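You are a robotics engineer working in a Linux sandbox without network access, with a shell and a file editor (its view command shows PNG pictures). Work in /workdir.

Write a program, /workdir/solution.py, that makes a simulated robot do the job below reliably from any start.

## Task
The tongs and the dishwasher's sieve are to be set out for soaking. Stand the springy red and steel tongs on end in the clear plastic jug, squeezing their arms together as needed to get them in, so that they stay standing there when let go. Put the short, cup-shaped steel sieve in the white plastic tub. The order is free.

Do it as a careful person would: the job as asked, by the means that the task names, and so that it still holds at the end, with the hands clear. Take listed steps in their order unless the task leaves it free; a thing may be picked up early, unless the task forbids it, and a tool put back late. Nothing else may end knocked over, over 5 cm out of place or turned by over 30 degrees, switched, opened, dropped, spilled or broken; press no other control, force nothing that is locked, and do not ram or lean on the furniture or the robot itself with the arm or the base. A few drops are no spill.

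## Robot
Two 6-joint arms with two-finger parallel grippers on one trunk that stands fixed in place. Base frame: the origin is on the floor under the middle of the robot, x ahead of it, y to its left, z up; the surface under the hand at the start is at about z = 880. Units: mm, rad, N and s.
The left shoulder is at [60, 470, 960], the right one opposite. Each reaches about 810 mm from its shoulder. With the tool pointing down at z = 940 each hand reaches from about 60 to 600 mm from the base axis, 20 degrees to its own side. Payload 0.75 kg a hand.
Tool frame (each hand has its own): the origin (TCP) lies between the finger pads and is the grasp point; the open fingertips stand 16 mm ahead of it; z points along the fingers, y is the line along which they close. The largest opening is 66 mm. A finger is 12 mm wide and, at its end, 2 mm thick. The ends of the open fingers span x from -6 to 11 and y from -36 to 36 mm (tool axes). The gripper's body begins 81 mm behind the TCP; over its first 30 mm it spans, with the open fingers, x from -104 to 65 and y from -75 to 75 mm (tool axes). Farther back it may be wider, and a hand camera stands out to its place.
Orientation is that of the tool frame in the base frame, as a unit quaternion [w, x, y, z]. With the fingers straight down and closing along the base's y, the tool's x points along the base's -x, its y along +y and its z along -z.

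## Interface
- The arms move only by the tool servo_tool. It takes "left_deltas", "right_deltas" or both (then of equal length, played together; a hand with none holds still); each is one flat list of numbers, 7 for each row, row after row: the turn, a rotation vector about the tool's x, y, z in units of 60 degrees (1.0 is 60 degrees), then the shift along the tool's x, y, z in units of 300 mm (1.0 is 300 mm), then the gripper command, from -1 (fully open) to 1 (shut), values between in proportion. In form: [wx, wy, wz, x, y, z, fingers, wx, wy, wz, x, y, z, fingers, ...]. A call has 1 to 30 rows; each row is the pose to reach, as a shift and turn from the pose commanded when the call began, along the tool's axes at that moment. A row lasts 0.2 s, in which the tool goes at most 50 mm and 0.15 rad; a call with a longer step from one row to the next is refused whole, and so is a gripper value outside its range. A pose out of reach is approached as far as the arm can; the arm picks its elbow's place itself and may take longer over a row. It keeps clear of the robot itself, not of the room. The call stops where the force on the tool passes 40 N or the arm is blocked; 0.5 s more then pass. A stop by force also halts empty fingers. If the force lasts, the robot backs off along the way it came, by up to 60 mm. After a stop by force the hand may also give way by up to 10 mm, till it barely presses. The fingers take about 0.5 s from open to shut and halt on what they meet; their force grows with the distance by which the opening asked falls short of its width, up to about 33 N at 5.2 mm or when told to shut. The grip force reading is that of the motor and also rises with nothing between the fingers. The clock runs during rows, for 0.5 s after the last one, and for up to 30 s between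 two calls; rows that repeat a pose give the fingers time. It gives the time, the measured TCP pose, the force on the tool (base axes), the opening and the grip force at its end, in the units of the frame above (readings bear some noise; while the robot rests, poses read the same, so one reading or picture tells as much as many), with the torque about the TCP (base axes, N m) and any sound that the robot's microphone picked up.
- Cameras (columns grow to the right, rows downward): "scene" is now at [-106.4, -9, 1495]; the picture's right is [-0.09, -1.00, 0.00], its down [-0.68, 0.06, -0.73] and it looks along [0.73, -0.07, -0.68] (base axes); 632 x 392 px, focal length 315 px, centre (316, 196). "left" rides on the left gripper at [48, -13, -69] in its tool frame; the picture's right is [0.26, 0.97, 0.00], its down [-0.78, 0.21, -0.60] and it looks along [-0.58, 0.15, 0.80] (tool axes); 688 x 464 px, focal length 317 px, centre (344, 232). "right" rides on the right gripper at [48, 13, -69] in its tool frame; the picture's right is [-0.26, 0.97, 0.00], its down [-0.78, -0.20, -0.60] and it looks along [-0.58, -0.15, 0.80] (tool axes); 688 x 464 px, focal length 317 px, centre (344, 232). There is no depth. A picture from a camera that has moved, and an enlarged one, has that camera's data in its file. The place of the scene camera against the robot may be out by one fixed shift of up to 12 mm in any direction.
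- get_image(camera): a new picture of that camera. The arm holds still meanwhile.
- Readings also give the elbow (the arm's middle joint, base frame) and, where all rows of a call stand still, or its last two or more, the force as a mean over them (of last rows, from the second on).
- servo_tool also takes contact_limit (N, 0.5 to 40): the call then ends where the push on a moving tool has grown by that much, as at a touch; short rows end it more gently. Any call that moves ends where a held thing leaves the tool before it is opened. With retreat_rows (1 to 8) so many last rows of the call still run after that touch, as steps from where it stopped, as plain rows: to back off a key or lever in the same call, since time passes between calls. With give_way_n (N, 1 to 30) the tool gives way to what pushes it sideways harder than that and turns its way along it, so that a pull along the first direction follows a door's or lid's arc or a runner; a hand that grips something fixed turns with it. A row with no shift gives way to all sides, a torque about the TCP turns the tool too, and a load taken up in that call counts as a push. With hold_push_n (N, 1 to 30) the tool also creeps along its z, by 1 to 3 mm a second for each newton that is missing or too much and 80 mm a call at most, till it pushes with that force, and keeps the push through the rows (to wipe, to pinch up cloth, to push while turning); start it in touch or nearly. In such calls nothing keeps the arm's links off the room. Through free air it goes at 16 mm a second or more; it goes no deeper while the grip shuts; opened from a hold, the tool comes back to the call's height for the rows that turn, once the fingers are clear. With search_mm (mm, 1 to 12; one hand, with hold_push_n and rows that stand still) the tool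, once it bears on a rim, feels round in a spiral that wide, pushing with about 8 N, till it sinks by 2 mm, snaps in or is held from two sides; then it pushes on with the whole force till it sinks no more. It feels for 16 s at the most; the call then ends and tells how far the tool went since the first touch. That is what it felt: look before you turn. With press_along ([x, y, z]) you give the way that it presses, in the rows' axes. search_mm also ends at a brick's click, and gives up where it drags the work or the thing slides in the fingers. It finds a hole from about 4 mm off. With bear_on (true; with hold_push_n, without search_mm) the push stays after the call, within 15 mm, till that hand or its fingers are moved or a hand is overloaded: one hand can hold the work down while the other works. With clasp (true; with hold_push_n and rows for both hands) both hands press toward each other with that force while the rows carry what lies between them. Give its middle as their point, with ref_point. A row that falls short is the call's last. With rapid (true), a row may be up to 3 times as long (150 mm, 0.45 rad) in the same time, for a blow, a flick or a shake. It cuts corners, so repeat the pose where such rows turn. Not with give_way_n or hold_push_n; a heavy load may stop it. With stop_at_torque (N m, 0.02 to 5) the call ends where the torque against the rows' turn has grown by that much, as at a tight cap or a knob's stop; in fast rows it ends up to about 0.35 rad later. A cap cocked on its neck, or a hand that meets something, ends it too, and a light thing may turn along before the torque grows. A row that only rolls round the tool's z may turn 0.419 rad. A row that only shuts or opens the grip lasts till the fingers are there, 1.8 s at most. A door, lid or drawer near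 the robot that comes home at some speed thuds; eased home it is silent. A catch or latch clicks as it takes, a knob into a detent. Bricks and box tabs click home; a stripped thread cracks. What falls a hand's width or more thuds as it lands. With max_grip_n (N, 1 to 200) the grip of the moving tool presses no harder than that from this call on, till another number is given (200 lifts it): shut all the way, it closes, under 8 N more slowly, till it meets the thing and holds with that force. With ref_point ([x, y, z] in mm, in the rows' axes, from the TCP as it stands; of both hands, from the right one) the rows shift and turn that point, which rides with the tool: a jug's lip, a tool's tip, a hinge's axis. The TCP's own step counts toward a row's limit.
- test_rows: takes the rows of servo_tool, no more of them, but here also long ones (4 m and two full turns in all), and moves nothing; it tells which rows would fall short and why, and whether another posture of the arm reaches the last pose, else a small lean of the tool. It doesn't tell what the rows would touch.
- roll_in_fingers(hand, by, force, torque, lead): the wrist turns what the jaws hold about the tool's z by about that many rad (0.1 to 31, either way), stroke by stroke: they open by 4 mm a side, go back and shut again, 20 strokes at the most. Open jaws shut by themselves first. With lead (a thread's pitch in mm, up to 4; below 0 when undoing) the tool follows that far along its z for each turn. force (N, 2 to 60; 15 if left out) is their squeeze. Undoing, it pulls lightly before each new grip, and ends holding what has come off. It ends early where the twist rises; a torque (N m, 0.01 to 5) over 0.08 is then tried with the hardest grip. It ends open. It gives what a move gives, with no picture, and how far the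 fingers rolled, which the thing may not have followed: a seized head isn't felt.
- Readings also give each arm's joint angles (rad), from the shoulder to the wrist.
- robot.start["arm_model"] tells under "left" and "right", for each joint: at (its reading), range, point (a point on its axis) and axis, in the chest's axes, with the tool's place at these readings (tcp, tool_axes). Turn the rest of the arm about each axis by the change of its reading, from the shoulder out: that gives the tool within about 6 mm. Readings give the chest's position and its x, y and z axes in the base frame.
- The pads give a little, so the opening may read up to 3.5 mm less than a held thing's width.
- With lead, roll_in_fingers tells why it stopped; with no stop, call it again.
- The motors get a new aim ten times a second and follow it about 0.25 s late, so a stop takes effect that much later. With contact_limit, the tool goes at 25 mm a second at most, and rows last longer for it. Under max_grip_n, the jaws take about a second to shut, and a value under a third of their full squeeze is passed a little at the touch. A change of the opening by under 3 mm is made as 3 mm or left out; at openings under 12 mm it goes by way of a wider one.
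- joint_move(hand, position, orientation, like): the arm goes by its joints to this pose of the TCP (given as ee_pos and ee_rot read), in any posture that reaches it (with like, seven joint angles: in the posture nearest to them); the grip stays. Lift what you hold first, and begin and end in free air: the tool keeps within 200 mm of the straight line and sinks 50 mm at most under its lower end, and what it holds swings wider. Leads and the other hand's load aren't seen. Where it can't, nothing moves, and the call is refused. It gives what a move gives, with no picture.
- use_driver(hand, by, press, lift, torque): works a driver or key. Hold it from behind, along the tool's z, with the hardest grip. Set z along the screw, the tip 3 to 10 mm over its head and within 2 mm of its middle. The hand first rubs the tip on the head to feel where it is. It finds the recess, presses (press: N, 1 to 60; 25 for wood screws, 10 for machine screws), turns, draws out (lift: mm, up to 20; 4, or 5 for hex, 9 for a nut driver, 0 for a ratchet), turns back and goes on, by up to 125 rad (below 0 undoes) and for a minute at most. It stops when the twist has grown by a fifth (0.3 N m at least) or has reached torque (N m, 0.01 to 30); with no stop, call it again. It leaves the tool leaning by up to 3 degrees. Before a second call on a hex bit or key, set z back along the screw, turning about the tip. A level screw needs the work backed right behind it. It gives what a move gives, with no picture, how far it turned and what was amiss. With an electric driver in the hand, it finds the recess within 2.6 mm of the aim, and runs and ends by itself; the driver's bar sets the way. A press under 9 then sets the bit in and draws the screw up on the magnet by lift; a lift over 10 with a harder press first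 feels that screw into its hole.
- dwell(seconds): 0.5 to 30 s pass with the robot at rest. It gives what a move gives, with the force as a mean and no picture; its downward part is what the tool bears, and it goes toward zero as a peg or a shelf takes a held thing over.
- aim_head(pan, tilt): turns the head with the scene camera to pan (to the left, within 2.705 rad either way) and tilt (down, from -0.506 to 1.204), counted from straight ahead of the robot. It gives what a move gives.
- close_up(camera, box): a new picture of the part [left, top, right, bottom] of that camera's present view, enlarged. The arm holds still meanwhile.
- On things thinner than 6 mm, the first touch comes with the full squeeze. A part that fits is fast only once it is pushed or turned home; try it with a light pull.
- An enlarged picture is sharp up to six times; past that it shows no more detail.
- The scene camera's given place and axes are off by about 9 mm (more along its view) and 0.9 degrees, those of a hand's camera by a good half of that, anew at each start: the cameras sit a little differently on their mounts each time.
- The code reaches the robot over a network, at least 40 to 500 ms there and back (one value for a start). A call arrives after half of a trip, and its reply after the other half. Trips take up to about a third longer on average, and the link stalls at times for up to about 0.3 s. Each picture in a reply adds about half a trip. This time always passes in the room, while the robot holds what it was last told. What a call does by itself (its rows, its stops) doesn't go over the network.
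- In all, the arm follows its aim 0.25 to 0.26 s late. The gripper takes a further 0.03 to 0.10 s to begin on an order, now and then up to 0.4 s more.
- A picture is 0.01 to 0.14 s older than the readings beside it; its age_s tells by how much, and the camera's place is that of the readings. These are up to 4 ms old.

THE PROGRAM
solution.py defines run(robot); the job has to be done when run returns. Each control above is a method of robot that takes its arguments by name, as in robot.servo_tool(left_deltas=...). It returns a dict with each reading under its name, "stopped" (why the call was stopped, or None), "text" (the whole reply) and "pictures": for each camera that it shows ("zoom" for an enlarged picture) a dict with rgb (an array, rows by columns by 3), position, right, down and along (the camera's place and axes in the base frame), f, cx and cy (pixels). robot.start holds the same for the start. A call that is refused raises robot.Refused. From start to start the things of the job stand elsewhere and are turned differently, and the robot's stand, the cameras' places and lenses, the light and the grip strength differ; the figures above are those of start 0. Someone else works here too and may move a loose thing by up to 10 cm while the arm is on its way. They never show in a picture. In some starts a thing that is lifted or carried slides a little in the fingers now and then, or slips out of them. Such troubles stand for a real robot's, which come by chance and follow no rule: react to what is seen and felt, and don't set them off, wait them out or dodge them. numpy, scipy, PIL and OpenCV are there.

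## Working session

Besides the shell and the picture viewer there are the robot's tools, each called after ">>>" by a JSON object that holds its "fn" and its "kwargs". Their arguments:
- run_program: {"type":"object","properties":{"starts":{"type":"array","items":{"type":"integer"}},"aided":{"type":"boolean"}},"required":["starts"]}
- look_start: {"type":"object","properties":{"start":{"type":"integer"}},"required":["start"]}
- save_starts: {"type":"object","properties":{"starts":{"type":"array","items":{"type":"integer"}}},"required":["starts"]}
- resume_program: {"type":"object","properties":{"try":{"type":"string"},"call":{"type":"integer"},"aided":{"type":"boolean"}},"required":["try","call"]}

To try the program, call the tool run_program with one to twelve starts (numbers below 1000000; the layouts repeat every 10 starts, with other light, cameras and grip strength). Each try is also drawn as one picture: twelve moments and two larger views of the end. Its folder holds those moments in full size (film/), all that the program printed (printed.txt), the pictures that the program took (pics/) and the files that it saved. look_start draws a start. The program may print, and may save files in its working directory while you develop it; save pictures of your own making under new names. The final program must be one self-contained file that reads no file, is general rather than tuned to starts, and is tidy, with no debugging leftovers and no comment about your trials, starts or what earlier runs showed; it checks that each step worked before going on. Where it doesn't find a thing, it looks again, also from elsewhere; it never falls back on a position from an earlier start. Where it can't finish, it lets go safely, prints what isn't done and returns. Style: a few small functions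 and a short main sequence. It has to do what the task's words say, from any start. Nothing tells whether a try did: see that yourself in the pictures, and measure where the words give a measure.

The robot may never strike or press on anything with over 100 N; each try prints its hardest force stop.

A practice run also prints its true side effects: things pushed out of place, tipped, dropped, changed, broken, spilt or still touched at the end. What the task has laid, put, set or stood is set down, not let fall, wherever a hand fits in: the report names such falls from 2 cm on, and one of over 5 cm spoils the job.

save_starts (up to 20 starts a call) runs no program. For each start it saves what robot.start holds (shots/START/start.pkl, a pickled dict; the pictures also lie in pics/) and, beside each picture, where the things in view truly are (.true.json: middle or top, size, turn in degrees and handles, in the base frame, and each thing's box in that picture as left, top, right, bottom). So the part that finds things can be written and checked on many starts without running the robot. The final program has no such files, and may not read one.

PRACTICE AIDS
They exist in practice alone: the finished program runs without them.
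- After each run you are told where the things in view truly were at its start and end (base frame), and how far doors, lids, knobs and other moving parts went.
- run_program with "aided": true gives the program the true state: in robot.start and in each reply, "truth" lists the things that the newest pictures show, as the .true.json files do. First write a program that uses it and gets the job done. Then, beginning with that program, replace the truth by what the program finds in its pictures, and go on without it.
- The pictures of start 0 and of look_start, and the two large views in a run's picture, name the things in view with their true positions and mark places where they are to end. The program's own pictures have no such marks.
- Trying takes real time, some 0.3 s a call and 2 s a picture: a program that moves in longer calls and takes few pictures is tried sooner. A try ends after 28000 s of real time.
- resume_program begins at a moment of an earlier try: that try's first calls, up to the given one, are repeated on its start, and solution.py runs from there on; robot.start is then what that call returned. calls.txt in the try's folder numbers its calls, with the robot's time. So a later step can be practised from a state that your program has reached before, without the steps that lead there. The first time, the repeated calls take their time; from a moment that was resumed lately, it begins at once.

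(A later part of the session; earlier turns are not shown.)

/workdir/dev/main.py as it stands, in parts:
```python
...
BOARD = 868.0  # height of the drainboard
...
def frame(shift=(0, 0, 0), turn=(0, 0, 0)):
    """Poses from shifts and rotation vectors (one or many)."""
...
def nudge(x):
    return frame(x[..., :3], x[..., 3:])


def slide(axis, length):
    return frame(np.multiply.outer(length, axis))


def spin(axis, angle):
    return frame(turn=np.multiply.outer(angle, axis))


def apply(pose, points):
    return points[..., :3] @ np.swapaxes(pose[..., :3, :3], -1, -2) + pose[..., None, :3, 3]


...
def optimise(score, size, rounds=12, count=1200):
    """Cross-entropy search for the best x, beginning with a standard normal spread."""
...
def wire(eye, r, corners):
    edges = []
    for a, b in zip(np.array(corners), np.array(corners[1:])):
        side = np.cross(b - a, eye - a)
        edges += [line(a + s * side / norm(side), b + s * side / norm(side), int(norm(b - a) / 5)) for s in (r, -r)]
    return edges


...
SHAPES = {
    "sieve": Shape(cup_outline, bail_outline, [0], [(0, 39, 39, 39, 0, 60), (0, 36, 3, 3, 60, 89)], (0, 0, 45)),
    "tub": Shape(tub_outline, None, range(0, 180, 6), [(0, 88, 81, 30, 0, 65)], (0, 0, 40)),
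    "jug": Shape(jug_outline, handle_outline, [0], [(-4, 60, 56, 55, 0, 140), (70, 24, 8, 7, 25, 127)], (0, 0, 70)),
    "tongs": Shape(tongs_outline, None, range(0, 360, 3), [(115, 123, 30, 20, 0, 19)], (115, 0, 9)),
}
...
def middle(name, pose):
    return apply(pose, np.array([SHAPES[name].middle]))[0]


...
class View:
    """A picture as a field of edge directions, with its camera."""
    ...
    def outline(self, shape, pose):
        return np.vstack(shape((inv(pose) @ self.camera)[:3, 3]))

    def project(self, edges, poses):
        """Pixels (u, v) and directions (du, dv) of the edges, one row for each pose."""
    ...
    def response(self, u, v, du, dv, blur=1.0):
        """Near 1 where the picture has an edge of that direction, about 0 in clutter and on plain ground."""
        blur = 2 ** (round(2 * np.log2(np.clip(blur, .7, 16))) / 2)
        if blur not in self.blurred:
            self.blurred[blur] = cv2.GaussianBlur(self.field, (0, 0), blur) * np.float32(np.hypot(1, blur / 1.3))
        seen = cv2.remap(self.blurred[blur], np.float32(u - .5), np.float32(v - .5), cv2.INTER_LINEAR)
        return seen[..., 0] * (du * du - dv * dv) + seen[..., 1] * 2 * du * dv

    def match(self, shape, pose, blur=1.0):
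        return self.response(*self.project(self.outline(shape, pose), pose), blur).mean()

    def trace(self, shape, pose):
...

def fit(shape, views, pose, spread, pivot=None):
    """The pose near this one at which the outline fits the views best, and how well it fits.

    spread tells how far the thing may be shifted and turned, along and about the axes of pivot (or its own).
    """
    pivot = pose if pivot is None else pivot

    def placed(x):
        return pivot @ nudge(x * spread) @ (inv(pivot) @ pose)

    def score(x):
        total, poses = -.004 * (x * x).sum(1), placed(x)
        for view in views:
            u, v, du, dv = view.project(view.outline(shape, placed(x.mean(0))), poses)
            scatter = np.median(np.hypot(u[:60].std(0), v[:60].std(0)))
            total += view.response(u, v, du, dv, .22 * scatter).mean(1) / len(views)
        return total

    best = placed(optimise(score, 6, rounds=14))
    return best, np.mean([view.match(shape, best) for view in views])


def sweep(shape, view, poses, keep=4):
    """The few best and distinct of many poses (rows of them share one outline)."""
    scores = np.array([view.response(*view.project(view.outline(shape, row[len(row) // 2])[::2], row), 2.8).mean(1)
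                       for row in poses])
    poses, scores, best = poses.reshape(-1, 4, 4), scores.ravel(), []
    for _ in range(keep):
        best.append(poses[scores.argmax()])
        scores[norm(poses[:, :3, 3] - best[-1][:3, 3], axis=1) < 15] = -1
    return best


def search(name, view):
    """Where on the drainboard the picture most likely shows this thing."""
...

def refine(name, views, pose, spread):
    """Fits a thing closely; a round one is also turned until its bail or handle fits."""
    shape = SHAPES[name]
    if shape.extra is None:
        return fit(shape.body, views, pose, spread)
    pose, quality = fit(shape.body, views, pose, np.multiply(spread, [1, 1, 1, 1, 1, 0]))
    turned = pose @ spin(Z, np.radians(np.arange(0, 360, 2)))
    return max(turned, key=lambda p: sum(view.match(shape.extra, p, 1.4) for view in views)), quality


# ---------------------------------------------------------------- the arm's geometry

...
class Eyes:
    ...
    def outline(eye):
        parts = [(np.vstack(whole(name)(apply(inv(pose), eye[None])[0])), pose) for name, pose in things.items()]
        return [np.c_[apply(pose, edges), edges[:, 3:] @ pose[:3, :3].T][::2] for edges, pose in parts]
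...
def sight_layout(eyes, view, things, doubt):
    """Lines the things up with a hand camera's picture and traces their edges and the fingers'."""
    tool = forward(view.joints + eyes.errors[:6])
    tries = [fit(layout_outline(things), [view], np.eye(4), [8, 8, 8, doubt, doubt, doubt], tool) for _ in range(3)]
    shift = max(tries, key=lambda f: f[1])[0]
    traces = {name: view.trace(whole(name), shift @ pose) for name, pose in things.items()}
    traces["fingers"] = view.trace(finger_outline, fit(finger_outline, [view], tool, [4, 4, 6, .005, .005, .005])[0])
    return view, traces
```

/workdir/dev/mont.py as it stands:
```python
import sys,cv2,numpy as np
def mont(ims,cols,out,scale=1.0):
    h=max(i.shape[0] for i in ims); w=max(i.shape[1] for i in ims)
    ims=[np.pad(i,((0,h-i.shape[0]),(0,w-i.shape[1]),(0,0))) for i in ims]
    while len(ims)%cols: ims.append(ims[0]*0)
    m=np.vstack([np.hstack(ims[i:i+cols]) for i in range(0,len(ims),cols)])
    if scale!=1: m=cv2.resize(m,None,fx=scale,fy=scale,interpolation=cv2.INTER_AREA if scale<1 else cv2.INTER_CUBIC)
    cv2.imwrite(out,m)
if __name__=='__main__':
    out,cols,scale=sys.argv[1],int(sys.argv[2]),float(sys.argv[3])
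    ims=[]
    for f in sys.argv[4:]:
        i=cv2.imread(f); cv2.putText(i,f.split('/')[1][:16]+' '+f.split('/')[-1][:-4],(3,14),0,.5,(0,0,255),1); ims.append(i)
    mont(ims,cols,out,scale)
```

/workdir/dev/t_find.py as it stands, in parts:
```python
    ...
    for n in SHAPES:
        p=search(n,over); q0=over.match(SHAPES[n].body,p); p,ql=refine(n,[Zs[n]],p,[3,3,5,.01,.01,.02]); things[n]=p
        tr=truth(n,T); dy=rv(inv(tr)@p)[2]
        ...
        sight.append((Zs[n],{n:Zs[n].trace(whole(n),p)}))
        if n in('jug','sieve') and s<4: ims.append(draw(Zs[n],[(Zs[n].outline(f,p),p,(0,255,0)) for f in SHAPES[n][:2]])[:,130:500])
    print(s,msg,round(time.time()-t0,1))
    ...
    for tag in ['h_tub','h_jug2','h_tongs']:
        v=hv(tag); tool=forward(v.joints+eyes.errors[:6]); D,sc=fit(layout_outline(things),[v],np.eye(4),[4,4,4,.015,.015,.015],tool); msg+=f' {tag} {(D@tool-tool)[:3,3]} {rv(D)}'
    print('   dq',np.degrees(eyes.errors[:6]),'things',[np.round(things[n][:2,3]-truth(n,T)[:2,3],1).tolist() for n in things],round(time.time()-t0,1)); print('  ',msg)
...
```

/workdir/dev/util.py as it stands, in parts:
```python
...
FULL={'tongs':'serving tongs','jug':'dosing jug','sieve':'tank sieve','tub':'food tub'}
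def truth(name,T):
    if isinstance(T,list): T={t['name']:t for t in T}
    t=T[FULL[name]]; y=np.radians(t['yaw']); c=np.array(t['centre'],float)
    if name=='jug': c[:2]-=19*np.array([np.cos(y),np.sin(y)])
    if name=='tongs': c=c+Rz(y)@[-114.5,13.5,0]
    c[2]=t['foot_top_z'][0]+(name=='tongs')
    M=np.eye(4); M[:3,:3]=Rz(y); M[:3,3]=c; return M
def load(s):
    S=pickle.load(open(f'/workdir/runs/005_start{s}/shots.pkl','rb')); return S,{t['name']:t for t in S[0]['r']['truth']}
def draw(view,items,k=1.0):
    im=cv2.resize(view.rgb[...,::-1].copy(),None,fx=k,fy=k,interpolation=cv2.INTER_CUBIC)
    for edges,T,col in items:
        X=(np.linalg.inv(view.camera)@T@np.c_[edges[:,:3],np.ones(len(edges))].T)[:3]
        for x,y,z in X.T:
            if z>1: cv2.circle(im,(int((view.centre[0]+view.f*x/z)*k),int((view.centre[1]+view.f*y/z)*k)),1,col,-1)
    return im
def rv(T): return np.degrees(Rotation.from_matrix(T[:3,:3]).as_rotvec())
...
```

View /workdir/dev/b.png

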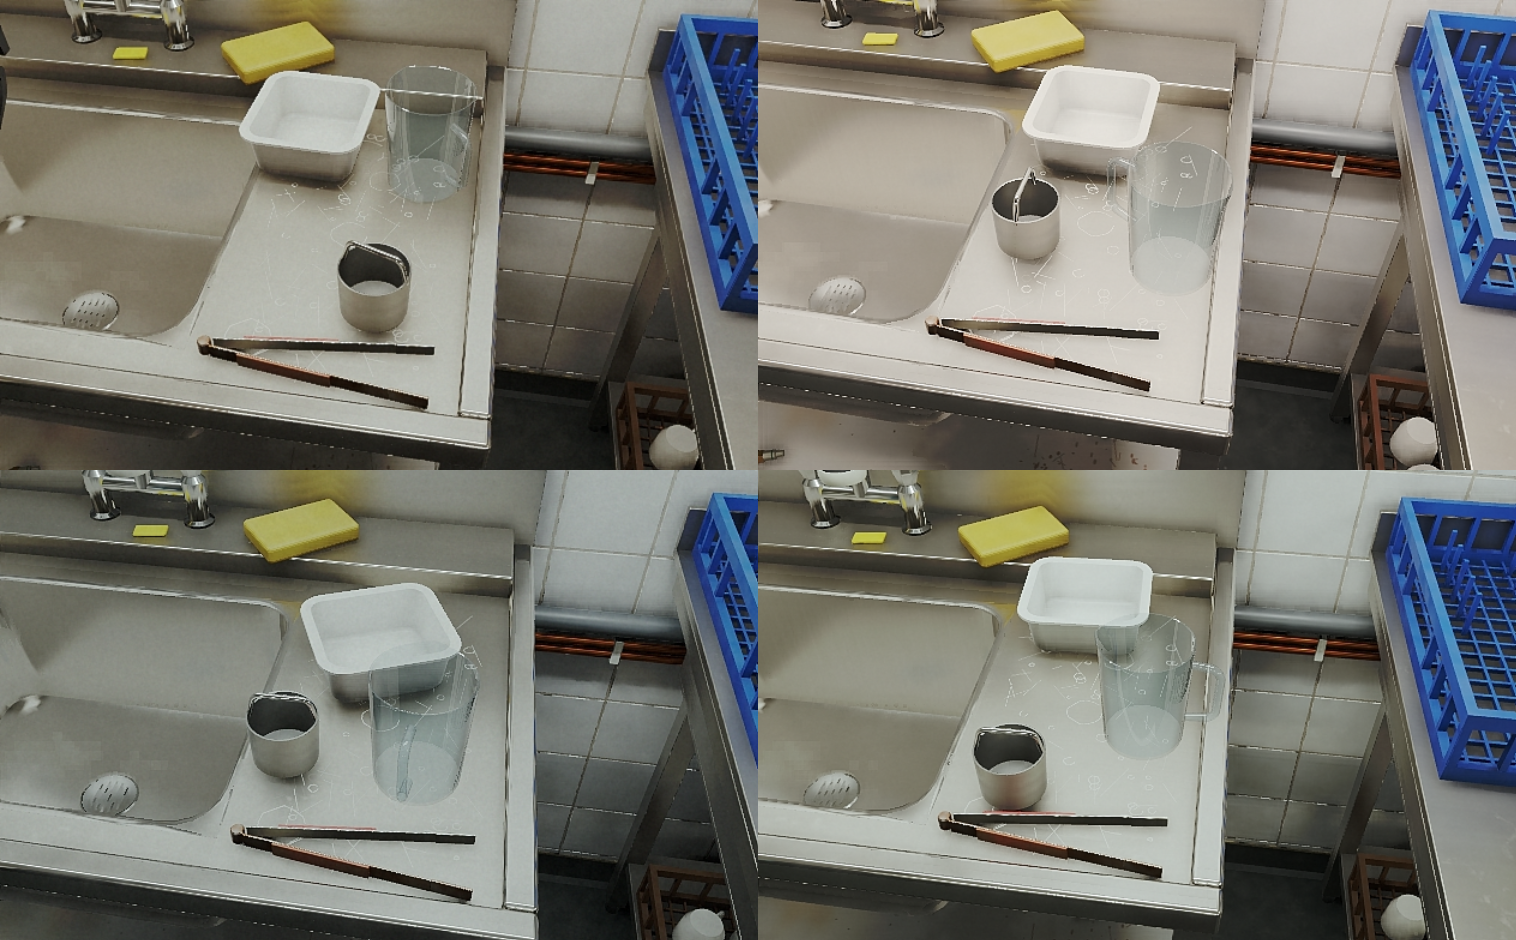

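```bash
cd /workdir/dev; cat > t_s.py <<'E'
from main import *
from util import *
import time
def variants(R):
    n=R.shape[1]//6*6
    ch=R[:,:n].reshape(len(R),-1,6).mean(2)
    n=R.shape[1]//3*3
    c3=R[:,:n].reshape(len(R),-1,3).mean(2)
    return np.stack([R.mean(1), np.minimum(R,.25).mean(1), np.minimum(ch,.2).mean(1), np.minimum(c3,.15).mean(1), np.minimum(c3,.3).mean(1)],1)
ys, xs = np.meshgrid(np.arange(-150, 400, 4.), np.arange(300, 800, 4.), indexing="ij")
spots = frame(np.stack([xs, ys, np.full_like(xs, BOARD)], -1)).reshape(6, -1, 4, 4)
np.set_printoptions(precision=2)
for n in ['jug','tub','tongs']:
  for blur in (1.4,2.8):
    out=[]
    for s in range(10):
        S,T=load(s); v=View(S[1]['pic']); tr=truth(n,T); sh=SHAPES[n]; sc=[]; P=[]
        for yaw in np.radians(sh.yaws if n!='tongs' else range(0,360,4)):
            for row in spots@spin(Z,yaw):
                if n=='tongs':
                    tip=row[:,:3,3]+237*row[:,:3,0]; ok=(tip[:,0]>300)&(tip[:,0]<800)&(tip[:,1]>-150)&(tip[:,1]<400); row=row[ok]
                    if not len(row): continue
                sc.append(variants(v.response(*v.project(v.outline(sh.body,row[len(row)//2])[::2],row),blur))); P.append(row[:,:3,3]+115*row[:,:3,0]*(n=='tongs'))
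        sc=np.vstack(sc); d=norm(np.vstack(P)-(tr[:3,3]+115*tr[:3,0]*(n=='tongs')),axis=1)
        out.append(sc[d<45].max(0)/sc[d>60].max(0))
    out=np.array(out); print(n,blur,'min ratio',out.min(0),'median',np.median(out,0))
E
time python3 t_s.py
```

```text
jug 1.4 min ratio [0.82 1.02 0.85 1.02 0.89] median [1.15 1.4  1.2  1.32 1.3 ]
jug 2.8 min ratio [0.71 1.14 0.89 1.04 0.93] median [0.99 1.38 1.08 1.25 1.22]
tub 1.4 min ratio [1.04 1.15 0.96 1.03 1.07] median [1.29 1.27 1.01 1.09 1.16]
tub 2.8 min ratio [0.91 1.26 1.   1.01 1.09] median [1.07 1.31 1.   1.09 1.15]
tongs 1.4 min ratio [0.84 0.96 0.99 0.98 1.03] median [1.2  1.1  1.01 1.06 1.15]
tongs 2.8 min ratio [0.89 0.84 0.92 0.83 0.9 ] median [1.06 0.92 0.96 0.97 1.  ]
real	1m37.689s
user	1m16.740s
sys	0m6.645s
```

```bash
cd /workdir/dev; python3 - <<'E'
import re
s=open('main.py').read()
a=s.index('def sweep(');b=s.index('def refine(')
s=s[:a]+'''def search(name, view, keep=8):
    """The places on the drainboard where the picture may show this thing, the likeliest first."""
    shape, poses, scores = SHAPES[name], [], []
    ys, xs = np.meshgrid(np.arange(-110, 370, 4.), np.arange(310, 790, 4.), indexing="ij")
    spots = frame(np.stack([xs, ys, np.full_like(xs, BOARD)], -1)).reshape(4, -1, 4, 4)
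    for yaw in np.radians(shape.yaws):
        for row in spots @ spin(Z, yaw) @ slide(-X, shape.middle[0]):
            score = view.cover(view.outline(shape.body, row[len(row) // 2])[::2], row, 2)
            best = np.argsort(-score)[:200]
            poses.append(row[best])
            scores.append(score[best])
    poses, scores, found = np.vstack(poses), np.concatenate(scores), []
    for _ in range(keep):
        guess = poses[scores.argmax()]
        scores[norm(middle(name, poses) - middle(name, guess), axis=1) < 25] = -1
        found.append(fit(shape.body, [view], guess, [4, 4, 4, .005, .005, 0 if shape.extra else .03], count=400))
    return sorted(found, key=lambda f: -f[1])


'''+s[b:]
s=s.replace('''    def match(self, shape, pose, blur=1.0):
        return self.response(*self.project(self.outline(shape, pose), pose), blur).mean()
''','''    def cover(self, edges, poses, blur=1.0):
        """How much of an outline lies on edges of the picture, however faint: 1 is all of it."""
        return np.minimum(4 * self.response(*self.project(edges, poses), blur), 1).mean(1)

    def match(self, shape, pose, blur=1.0):
        return self.cover(self.outline(shape, pose), pose, blur)[0]
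''')
s=s.replace('def fit(shape, views, pose, spread, pivot=None):','def fit(shape, views, pose, spread, pivot=None, count=1000):').replace('optimise(score, 6, rounds=14)','optimise(score, 6, 14, count)')
s=s.replace("return apply(pose, np.array([SHAPES[name].middle]))[0]","return apply(pose, np.array([SHAPES[name].middle]))[..., 0, :]")
open('main.py','w').write(s)
E
cat > t_s.py <<'E'
from main import *
from util import *
import time
for s in range(10):
    S,T=load(s); v=View(S[1]['pic']); msg=''
    for n in SHAPES:
        t0=time.time(); F=search(n,v); tr=middle(n,truth(n,T))
        good=[(i,f[1]) for i,f in enumerate(F) if norm(middle(n,f[0])-tr)<45]; bad=[f[1] for f in F if norm(middle(n,f[0])-tr)>=45]
        msg+=f' {n} {good[0][0] if good else None} {good[0][1] if good else 0:.2f}/{max(bad+[0]):.2f} ({time.time()-t0:.1f}s)'
    print(s,msg)
E
OMP_NUM_THREADS=1 python3 t_s.py
```

```text
0  sieve 0 0.93/0.65 (0.3s) tub 0 0.83/0.51 (2.8s) jug 0 0.63/0.47 (0.5s) tongs 0 0.87/0.66 (9.4s)
1  sieve 0 0.97/0.64 (0.2s) tub 0 0.86/0.51 (1.4s) jug 0 0.73/0.39 (0.3s) tongs 0 0.84/0.72 (3.8s)
2  sieve 0 0.86/0.53 (0.3s) tub 0 0.51/0.48 (1.3s) jug 0 0.75/0.57 (0.3s) tongs 0 0.85/0.59 (5.2s)
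3  sieve 0 0.95/0.53 (0.3s) tub 0 0.82/0.50 (1.6s) jug 0 0.78/0.27 (0.6s) tongs 0 0.84/0.66 (5.0s)
4  sieve 0 0.91/0.61 (0.2s) tub 0 0.87/0.44 (1.3s) jug 0 0.68/0.53 (0.3s) tongs 0 0.87/0.76 (4.2s)
5  sieve 0 0.86/0.54 (0.3s) tub 0 0.86/0.56 (1.5s) jug 0 0.77/0.46 (0.6s) tongs 0 0.82/0.64 (6.7s)
6  sieve 0 0.88/0.59 (0.4s) tub 0 0.84/0.42 (2.5s) jug 0 0.80/0.30 (0.3s) tongs 0 0.88/0.54 (3.9s)
7  sieve 0 0.93/0.58 (0.2s) tub 0 0.81/0.61 (1.7s) jug 0 0.77/0.50 (0.4s) tongs 0 0.83/0.70 (6.2s)
8  sieve 0 0.85/0.74 (0.3s) tub 0 0.88/0.58 (1.7s) jug 0 0.69/0.39 (0.4s) tongs 0 0.86/0.77 (4.3s)
9  sieve 0 0.88/0.55 (0.4s) tub 0 0.80/0.61 (1.7s) jug 0 0.62/0.45 (0.4s) tongs 0 0.82/0.72 (5.1s)
```

```bash
cd /workdir/dev; sed -i 's/p=search(n,over); q0=over.match(SHAPES\[n\].body,p);/p,q0=search(n,over)[0];/' t_find.py; sed -i 's/and s<4:/and s in (0,2,7,8):/' t_find.py; time OMP_NUM_THREADS=1 python3 t_find.py
```

```text
0  sieve 0.93 0.92 [-0.6 -6.1  8.6] 0; tub 0.84 0.84 [-0.8 -5.6 10. ] 0; jug 0.63 0.61 [14.6 -5.1 -0. ] 8; tongs 0.87 0.96 [-0.9 -6.7  5.1] 0; 12.4
   dq [-0.7 -0.3  0.2  1.9 -1.9  6.3] things [[4.8, 0.9], [5.4, -0.4], [6.3, -0.2], [5.0, 1.4]] 18.4
    h_tub [-1.3  0.9  0.5] [ 0.  -0.1 -0.2] h_jug2 [-0.6 -1.6 -0.5] [ 0.3 -0.3  0.2] h_tongs [-0.7  1.6 -2.2] [-0.2 -0.3 -0.2]
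1  sieve 0.97 0.93 [-8.3  0.8 -1.6] 7; tub 0.86 0.90 [-11.8   0.9  -0. ] 1; jug 0.73 0.85 [-8.6  0.2 -0.2] 0; tongs 0.84 0.92 [-8.5 -0.1 -2.4] -0; 8.4
   dq [-0.1  0.2 -0.5 -1.1  2.4  0.3] things [[-4.3, 4.6], [-3.9, 5.0], [-2.2, 4.1], [-3.8, 4.3]] 13.9
    h_tub [-0.7  1.  -0.4] [-0.2 -0.1  0.2] h_jug2 [-2.  -2.  -0.2] [ 0.4 -0.6  0.3] h_tongs [-0.4  0.6 -2.2] [-0.1 -0.3 -0.2]
2  sieve 0.86 0.86 [14.5 11.1 11.2] -0; tub 0.51 0.64 [32.1 12.7  4.1] 0; jug 0.75 0.86 [18.7 11.   4.6] -101; tongs 0.85 0.94 [ 9.6  9.5 11.3] 1; 7.4
   dq [-0.8  0.1 -0.7  2.4  3.1 -5.9] things [[-7.5, -2.5], [-7.1, -2.0], [-6.9, -2.5], [-9.7, -3.2]] 14.6
    h_tub [-0.9  0.6  0.2] [ 0.1 -0.1 -0.2] h_jug2 [ 0.9  0.9 -0.3] [ 0.2  0.1 -0. ] h_tongs [-1.2  0.8 -0.3] [ 0.5 -0.5 -0.5]
3  sieve 0.95 0.85 [ 3.7 -5.  -3.2] -6; tub 0.81 0.81 [ 0.3 -8.1  9.7] -0; jug 0.79 0.86 [-4.7 -8.3 13.1] 6; tongs 0.84 0.94 [-4.2 -6.4  6.9] -0; 8.4
   dq [-0.2  0.  -0.6  2.1  2.8 -5.2] things [[-11.4, -2.6], [-9.6, -6.6], [-11.6, -5.7], [-9.2, -1.9]] 15.6
    h_tub [-1.1  0.4  1.2] [ 0.  -0.1 -0.1] h_jug2 [-1.7 -1.9 -1.8] [ 0.3 -0.6  0.6] h_tongs [ 0.4  0.3 -0.9] [ 0.1 -0.  -0.1]
4  sieve 0.91 0.88 [-18.2   2.1   8.2] -1; tub 0.87 0.88 [-22.4   2.3  13.2] -0; jug 0.68 0.86 [-19.1   1.   10.9] -0; tongs 0.87 0.95 [-22.3  -0.    9.9] 0; 7.0
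   dq [ 0.5  0.7 -1.2 -3.4  3.6 -0.5] things [[-3.4, 5.6], [-3.3, 6.8], [-2.2, 5.6], [-4.3, 5.4]] 13.9
    h_tub [-0.8  1.8 -0.3] [-0.3  0.1  0.2] h_jug2 [ 0.6 -1.   0.4] [ 0.2 -0.1  0.1] h_tongs [ 0.4  1.9 -0.6] [-0.6  0.2 -0.3]
5  sieve 0.86 0.92 [ -8.1 -14.8 -10.1] -2; tub 0.86 0.84 [-14.2 -17.9  -7.5] -0; jug 0.77 0.89 [ -9.6 -13.9  -9.3] -4; tongs 0.82 0.92 [ -7.8 -12.7 -10.3] -0; 7.9
   dq [-0.4  0.1 -0.5  2.6  2.5  1.4] things [[-7.8, -5.1], [-8.6, -7.1], [-9.5, -4.6], [-8.3, -3.0]] 14.5
    h_tub [-0.2 -0.5  1.5] [ 0.2 -0.   0.1] h_jug2 [ 1.7  0.7 -0.6] [-0.4  0.3 -0. ] h_tongs [ 0.9  1.1 -0.3] [-0.1  0.2 -0.3]
6  sieve 0.88 0.94 [ -0.3 -14.9   8.2] -1; tub 0.84 0.87 [  1.1 -19.6   8.5] -1; jug 0.80 0.89 [ -0.3 -17.5   7.3] 60; tongs 0.87 0.94 [  2.8 -13.8   5.4] -1; 8.7
   dq [ 1.   1.3 -2.1 -2.7  2.  -5. ] things [[-2.7, -2.4], [-0.7, -4.8], [-2.3, -3.8], [-1.3, -1.5]] 14.9
    h_tub [0.7 0.9 0.7] [-0.   0.1  0.1] h_jug2 [-1.9 -0.4 -1.1] [-0.2 -0.6  0.2] h_tongs [ 0.6 -0.7  0.3] [ 0.  -0.1 -0.2]
7  sieve 0.93 0.92 [-3.7  5.5 -0.6] 0; tub 0.81 0.87 [-9.1  5.7  5.1] 1; jug 0.77 0.85 [-3.6  5.1  1.8] 0; tongs 0.83 0.92 [-6.6  4.   0. ] 0; 9.3
   dq [ 0.5  0.6 -0.9 -3.4  0.7 -2.8] things [[1.8, 5.8], [1.8, 7.3], [3.6, 6.4], [1.6, 5.5]] 14.3
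    h_tub [ 0.3  1.6 -0.1] [-0.3  0.2 -0.2] h_jug2 [0.9 0.9 0.4] [-0.2 -0.1 -0.4] h_tongs [-0.2  0.6 -1. ] [-0.1 -0.  -0. ]
8  sieve 0.86 0.82 [-24.3  11.9   7.1] 1; tub 0.88 0.92 [-25.9  15.5  11. ] 1; jug 0.69 0.80 [-18.7  13.7   3.3] 2; tongs 0.86 0.95 [-24.6  10.5   5.5] 1; 9.7
   dq [-0.  -0.1  0.   0.2  0.3 -0.9] things [[-1.9, 0.2], [-1.6, -0.6], [-1.7, -0.9], [-1.9, 0.0]] 16.3
    h_tub [-0.1  0.8 -0. ] [-0.  -0.1 -0.2] h_jug2 [-0.4 -0.7  0.2] [ 0.3 -0.2  0.2] h_tongs [ 0.8 -0.8  1.5] [0.5 0.2 0.1]
9  sieve 0.88 0.90 [  3.1  19.2 -12.5] -0; tub 0.80 0.88 [  1.3  28.8 -14.9] 2; jug 0.62 0.78 [  8.9  24.  -15.1] 72; tongs 0.82 0.91 [  4.8  18.  -16.4] 2; 7.9
   dq [-1.8  0.9 -1.6  0.5  0.6  2.2] things [[11.1, 9.5], [11.5, 17.2], [14.3, 12.8], [8.8, 8.2]] 14.2
    h_tub [-0.1  0.6  0. ] [0.1 0.3 0. ] h_jug2 [ 0.6 -1.9  0.9] [0.1 0.2 0.1] h_tongs [-0.2  0.8 -2.1] [-0.3 -0.3 -0.3]
real	2m31.834s
user	2m4.359s
sys	0m13.362s
```

View /workdir/dev/a.png

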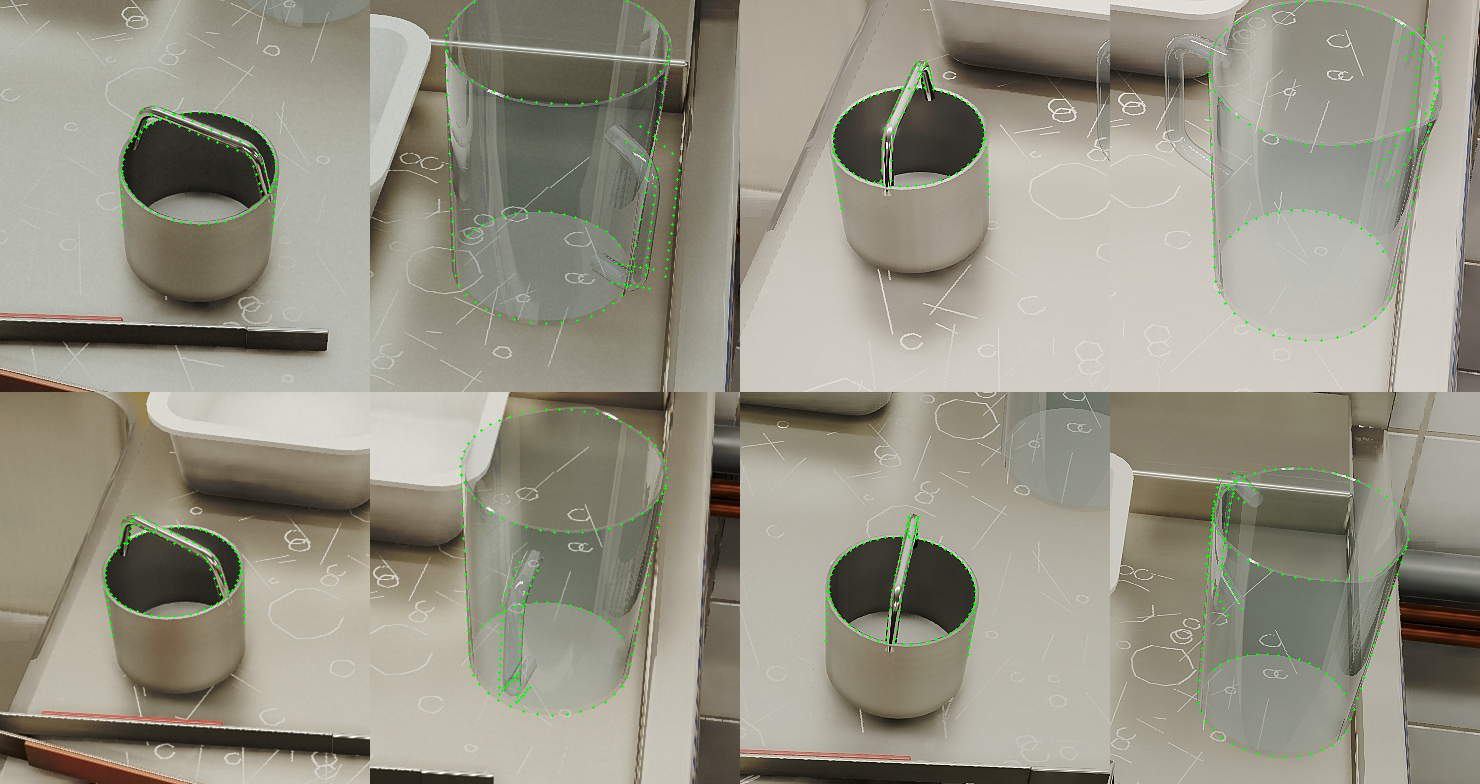

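```bash
cd /workdir/dev; python3 - <<'E'
s=open('main.py').read()
a=s.index('def fit(');b=s.index('def search(')
s=s[:a]+'''def fit(shape, views, pose, spread, depth=0, pivot=None, count=1000):
    """The pose near this one at which the outline fits the views best, and how well it fits.

    spread tells how far the thing may be shifted and turned, along and about the axes of pivot (or its own),
    and depth how far it may be shifted along the first view's line of sight.
    """
    pivot = pose if pivot is None else pivot
    ray = pivot[:3, 3] - views[0].camera[:3, 3]

    def placed(x):
        return slide(ray / norm(ray), depth * x[..., 6]) @ pivot @ nudge(x[..., :6] * spread) @ (inv(pivot) @ pose)

    def score(x):
        total, poses = -.004 * (x * x).sum(1), placed(x)
        for view in views:
            u, v, du, dv = view.project(view.outline(shape, placed(x.mean(0))), poses)
            scatter = np.median(np.hypot(u[:60].std(0), v[:60].std(0)))
            total += view.response(u, v, du, dv, .22 * scatter).mean(1) / len(views)
        return total

    best = placed(optimise(score, 7, 14, count))
    return best, np.mean([view.match(shape, best) for view in views])


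'''+s[b:]
s=s.replace("[4, 4, 4, .005, .005, 0 if shape.extra else .03], count=400)","[4, 4, 1, .005, .005, 0 if shape.extra else .03], 18, count=400)")
a=s.index('def refine(');b=s.index('# ---------------------------------------------------------------- the arm')
s=s[:a]+'''def refine(name, views, pose, spread, depth=0):
    """Fits a thing closely; a round one is also turned until its bail or handle fits."""
    shape = SHAPES[name]
    if shape.extra is None:
        return fit(shape.body, views, pose, spread, depth)
    pose, quality = fit(shape.body, views, pose, np.multiply(spread, [1, 1, 1, 1, 1, 0]), depth)
    turned = pose @ spin(Z, np.radians(np.arange(0, 360, 2)))
    return max(turned, key=lambda p: sum(view.match(shape.extra, p, 1.4) for view in views)), quality


'''+s[b:]
s=s.replace("[8, 8, 8, doubt, doubt, doubt], tool)","[8, 8, 8, doubt, doubt, doubt], pivot=tool)")
open('main.py','w').write(s)
E
sed -i 's/\[3,3,5,.01,.01,.02\])/[2,2,1,.01,.01,.02],12)/; s/.015,.015,.015\],tool)/.015,.015,.015],pivot=tool)/' t_find.py
cat > t_h.py <<'E'
from main import *
from util import *
D={'jug':[],'sieve':[]}
for s in range(10):
    S,T=load(s); over=View(S[1]['pic']); msg=''
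    for n in D:
        z=View([x for x in S if x['tag']==FULL[n]][0]['pic']); p,q0=search(n,over)[0]; p,q=refine(n,[z],p,[2,2,1,.01,.01,0],12)
        dy=rv(inv(p)@truth(n,T))[2]; D[n].append((z,p@spin(Z,np.radians(dy)))); msg+=f' {n} {q0:.2f} {q:.2f}'
    print(s,msg)
def tot(n,f): return np.mean([z.response(*z.project(z.outline(f,p),p),1.2).mean() for z,p in D[n]])
def hf(x): return lambda eye: wire(eye,x[0],[[x[1],0,x[2]],[x[3],0,x[4]],[x[5],0,x[6]],[x[7],0,x[8]],[x[9],0,x[10]]])
def bf(x): return lambda eye: wire(eye,x[0],[[-x[1],0,60],[-x[2],0,x[3]],[-x[4],0,x[5]],[x[4],0,x[5]],[x[2],0,x[3]],[x[1],0,60]])
np.set_printoptions(precision=1)
ims=[]
for n,F,x0,sd in (('jug',hf,[5,58,118,80,118,87,105,85,55,58,38],[.7,1,5,4,5,3,6,4,6,1,6]),('sieve',bf,[2.4,36,34,78,27,85.5],[.3,1.5,2,2,2,1])):
    x0,sd=np.array(x0,float),np.array(sd)
    def sc(X):
        o=[]
        for x in X:
            try: o.append(tot(n,F(x0+x*sd))-.001*(x*x).sum())
            except Exception: o.append(-9)
        return np.array(o)
    x=x0+sd*optimise(sc,len(x0),14,200); print(n,x,tot(n,F(x)),tot(n,SHAPES[n].extra))
    for s in (0,2,6,9): z,p=D[n][s]; ims.append(draw(z,[(z.outline(F(x),p),p,(0,255,0))])[:,130:500])
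mont(ims,4,'a.png')
E
time OMP_NUM_THREADS=1 python3 t_h.py
```

```text
0  jug 0.62 0.61 sieve 0.93 0.91
1  jug 0.72 0.85 sieve 0.97 0.93
2  jug 0.75 0.82 sieve 0.87 0.87
3  jug 0.78 0.86 sieve 0.95 0.84
4  jug 0.68 0.86 sieve 0.91 0.89
5  jug 0.80 0.90 sieve 0.87 0.92
6  jug 0.80 0.89 sieve 0.89 0.94
7  jug 0.77 0.85 sieve 0.92 0.92
8  jug 0.70 0.79 sieve 0.86 0.79
9  jug 0.74 0.81 sieve 0.88 0.93
jug [  4.4  58.1 120.4  78.3 119.1  86.9 109.4  85.2  52.2  58.3  41.4] 0.3269350645981525 0.18470183540836443
sieve [ 1.7 37.5 33.5 78.6 25.8 84.2] 0.4640122438731479 0.40036196066950447
real	0m49.284s
user	0m44.901s
sys	0m1.226s
```

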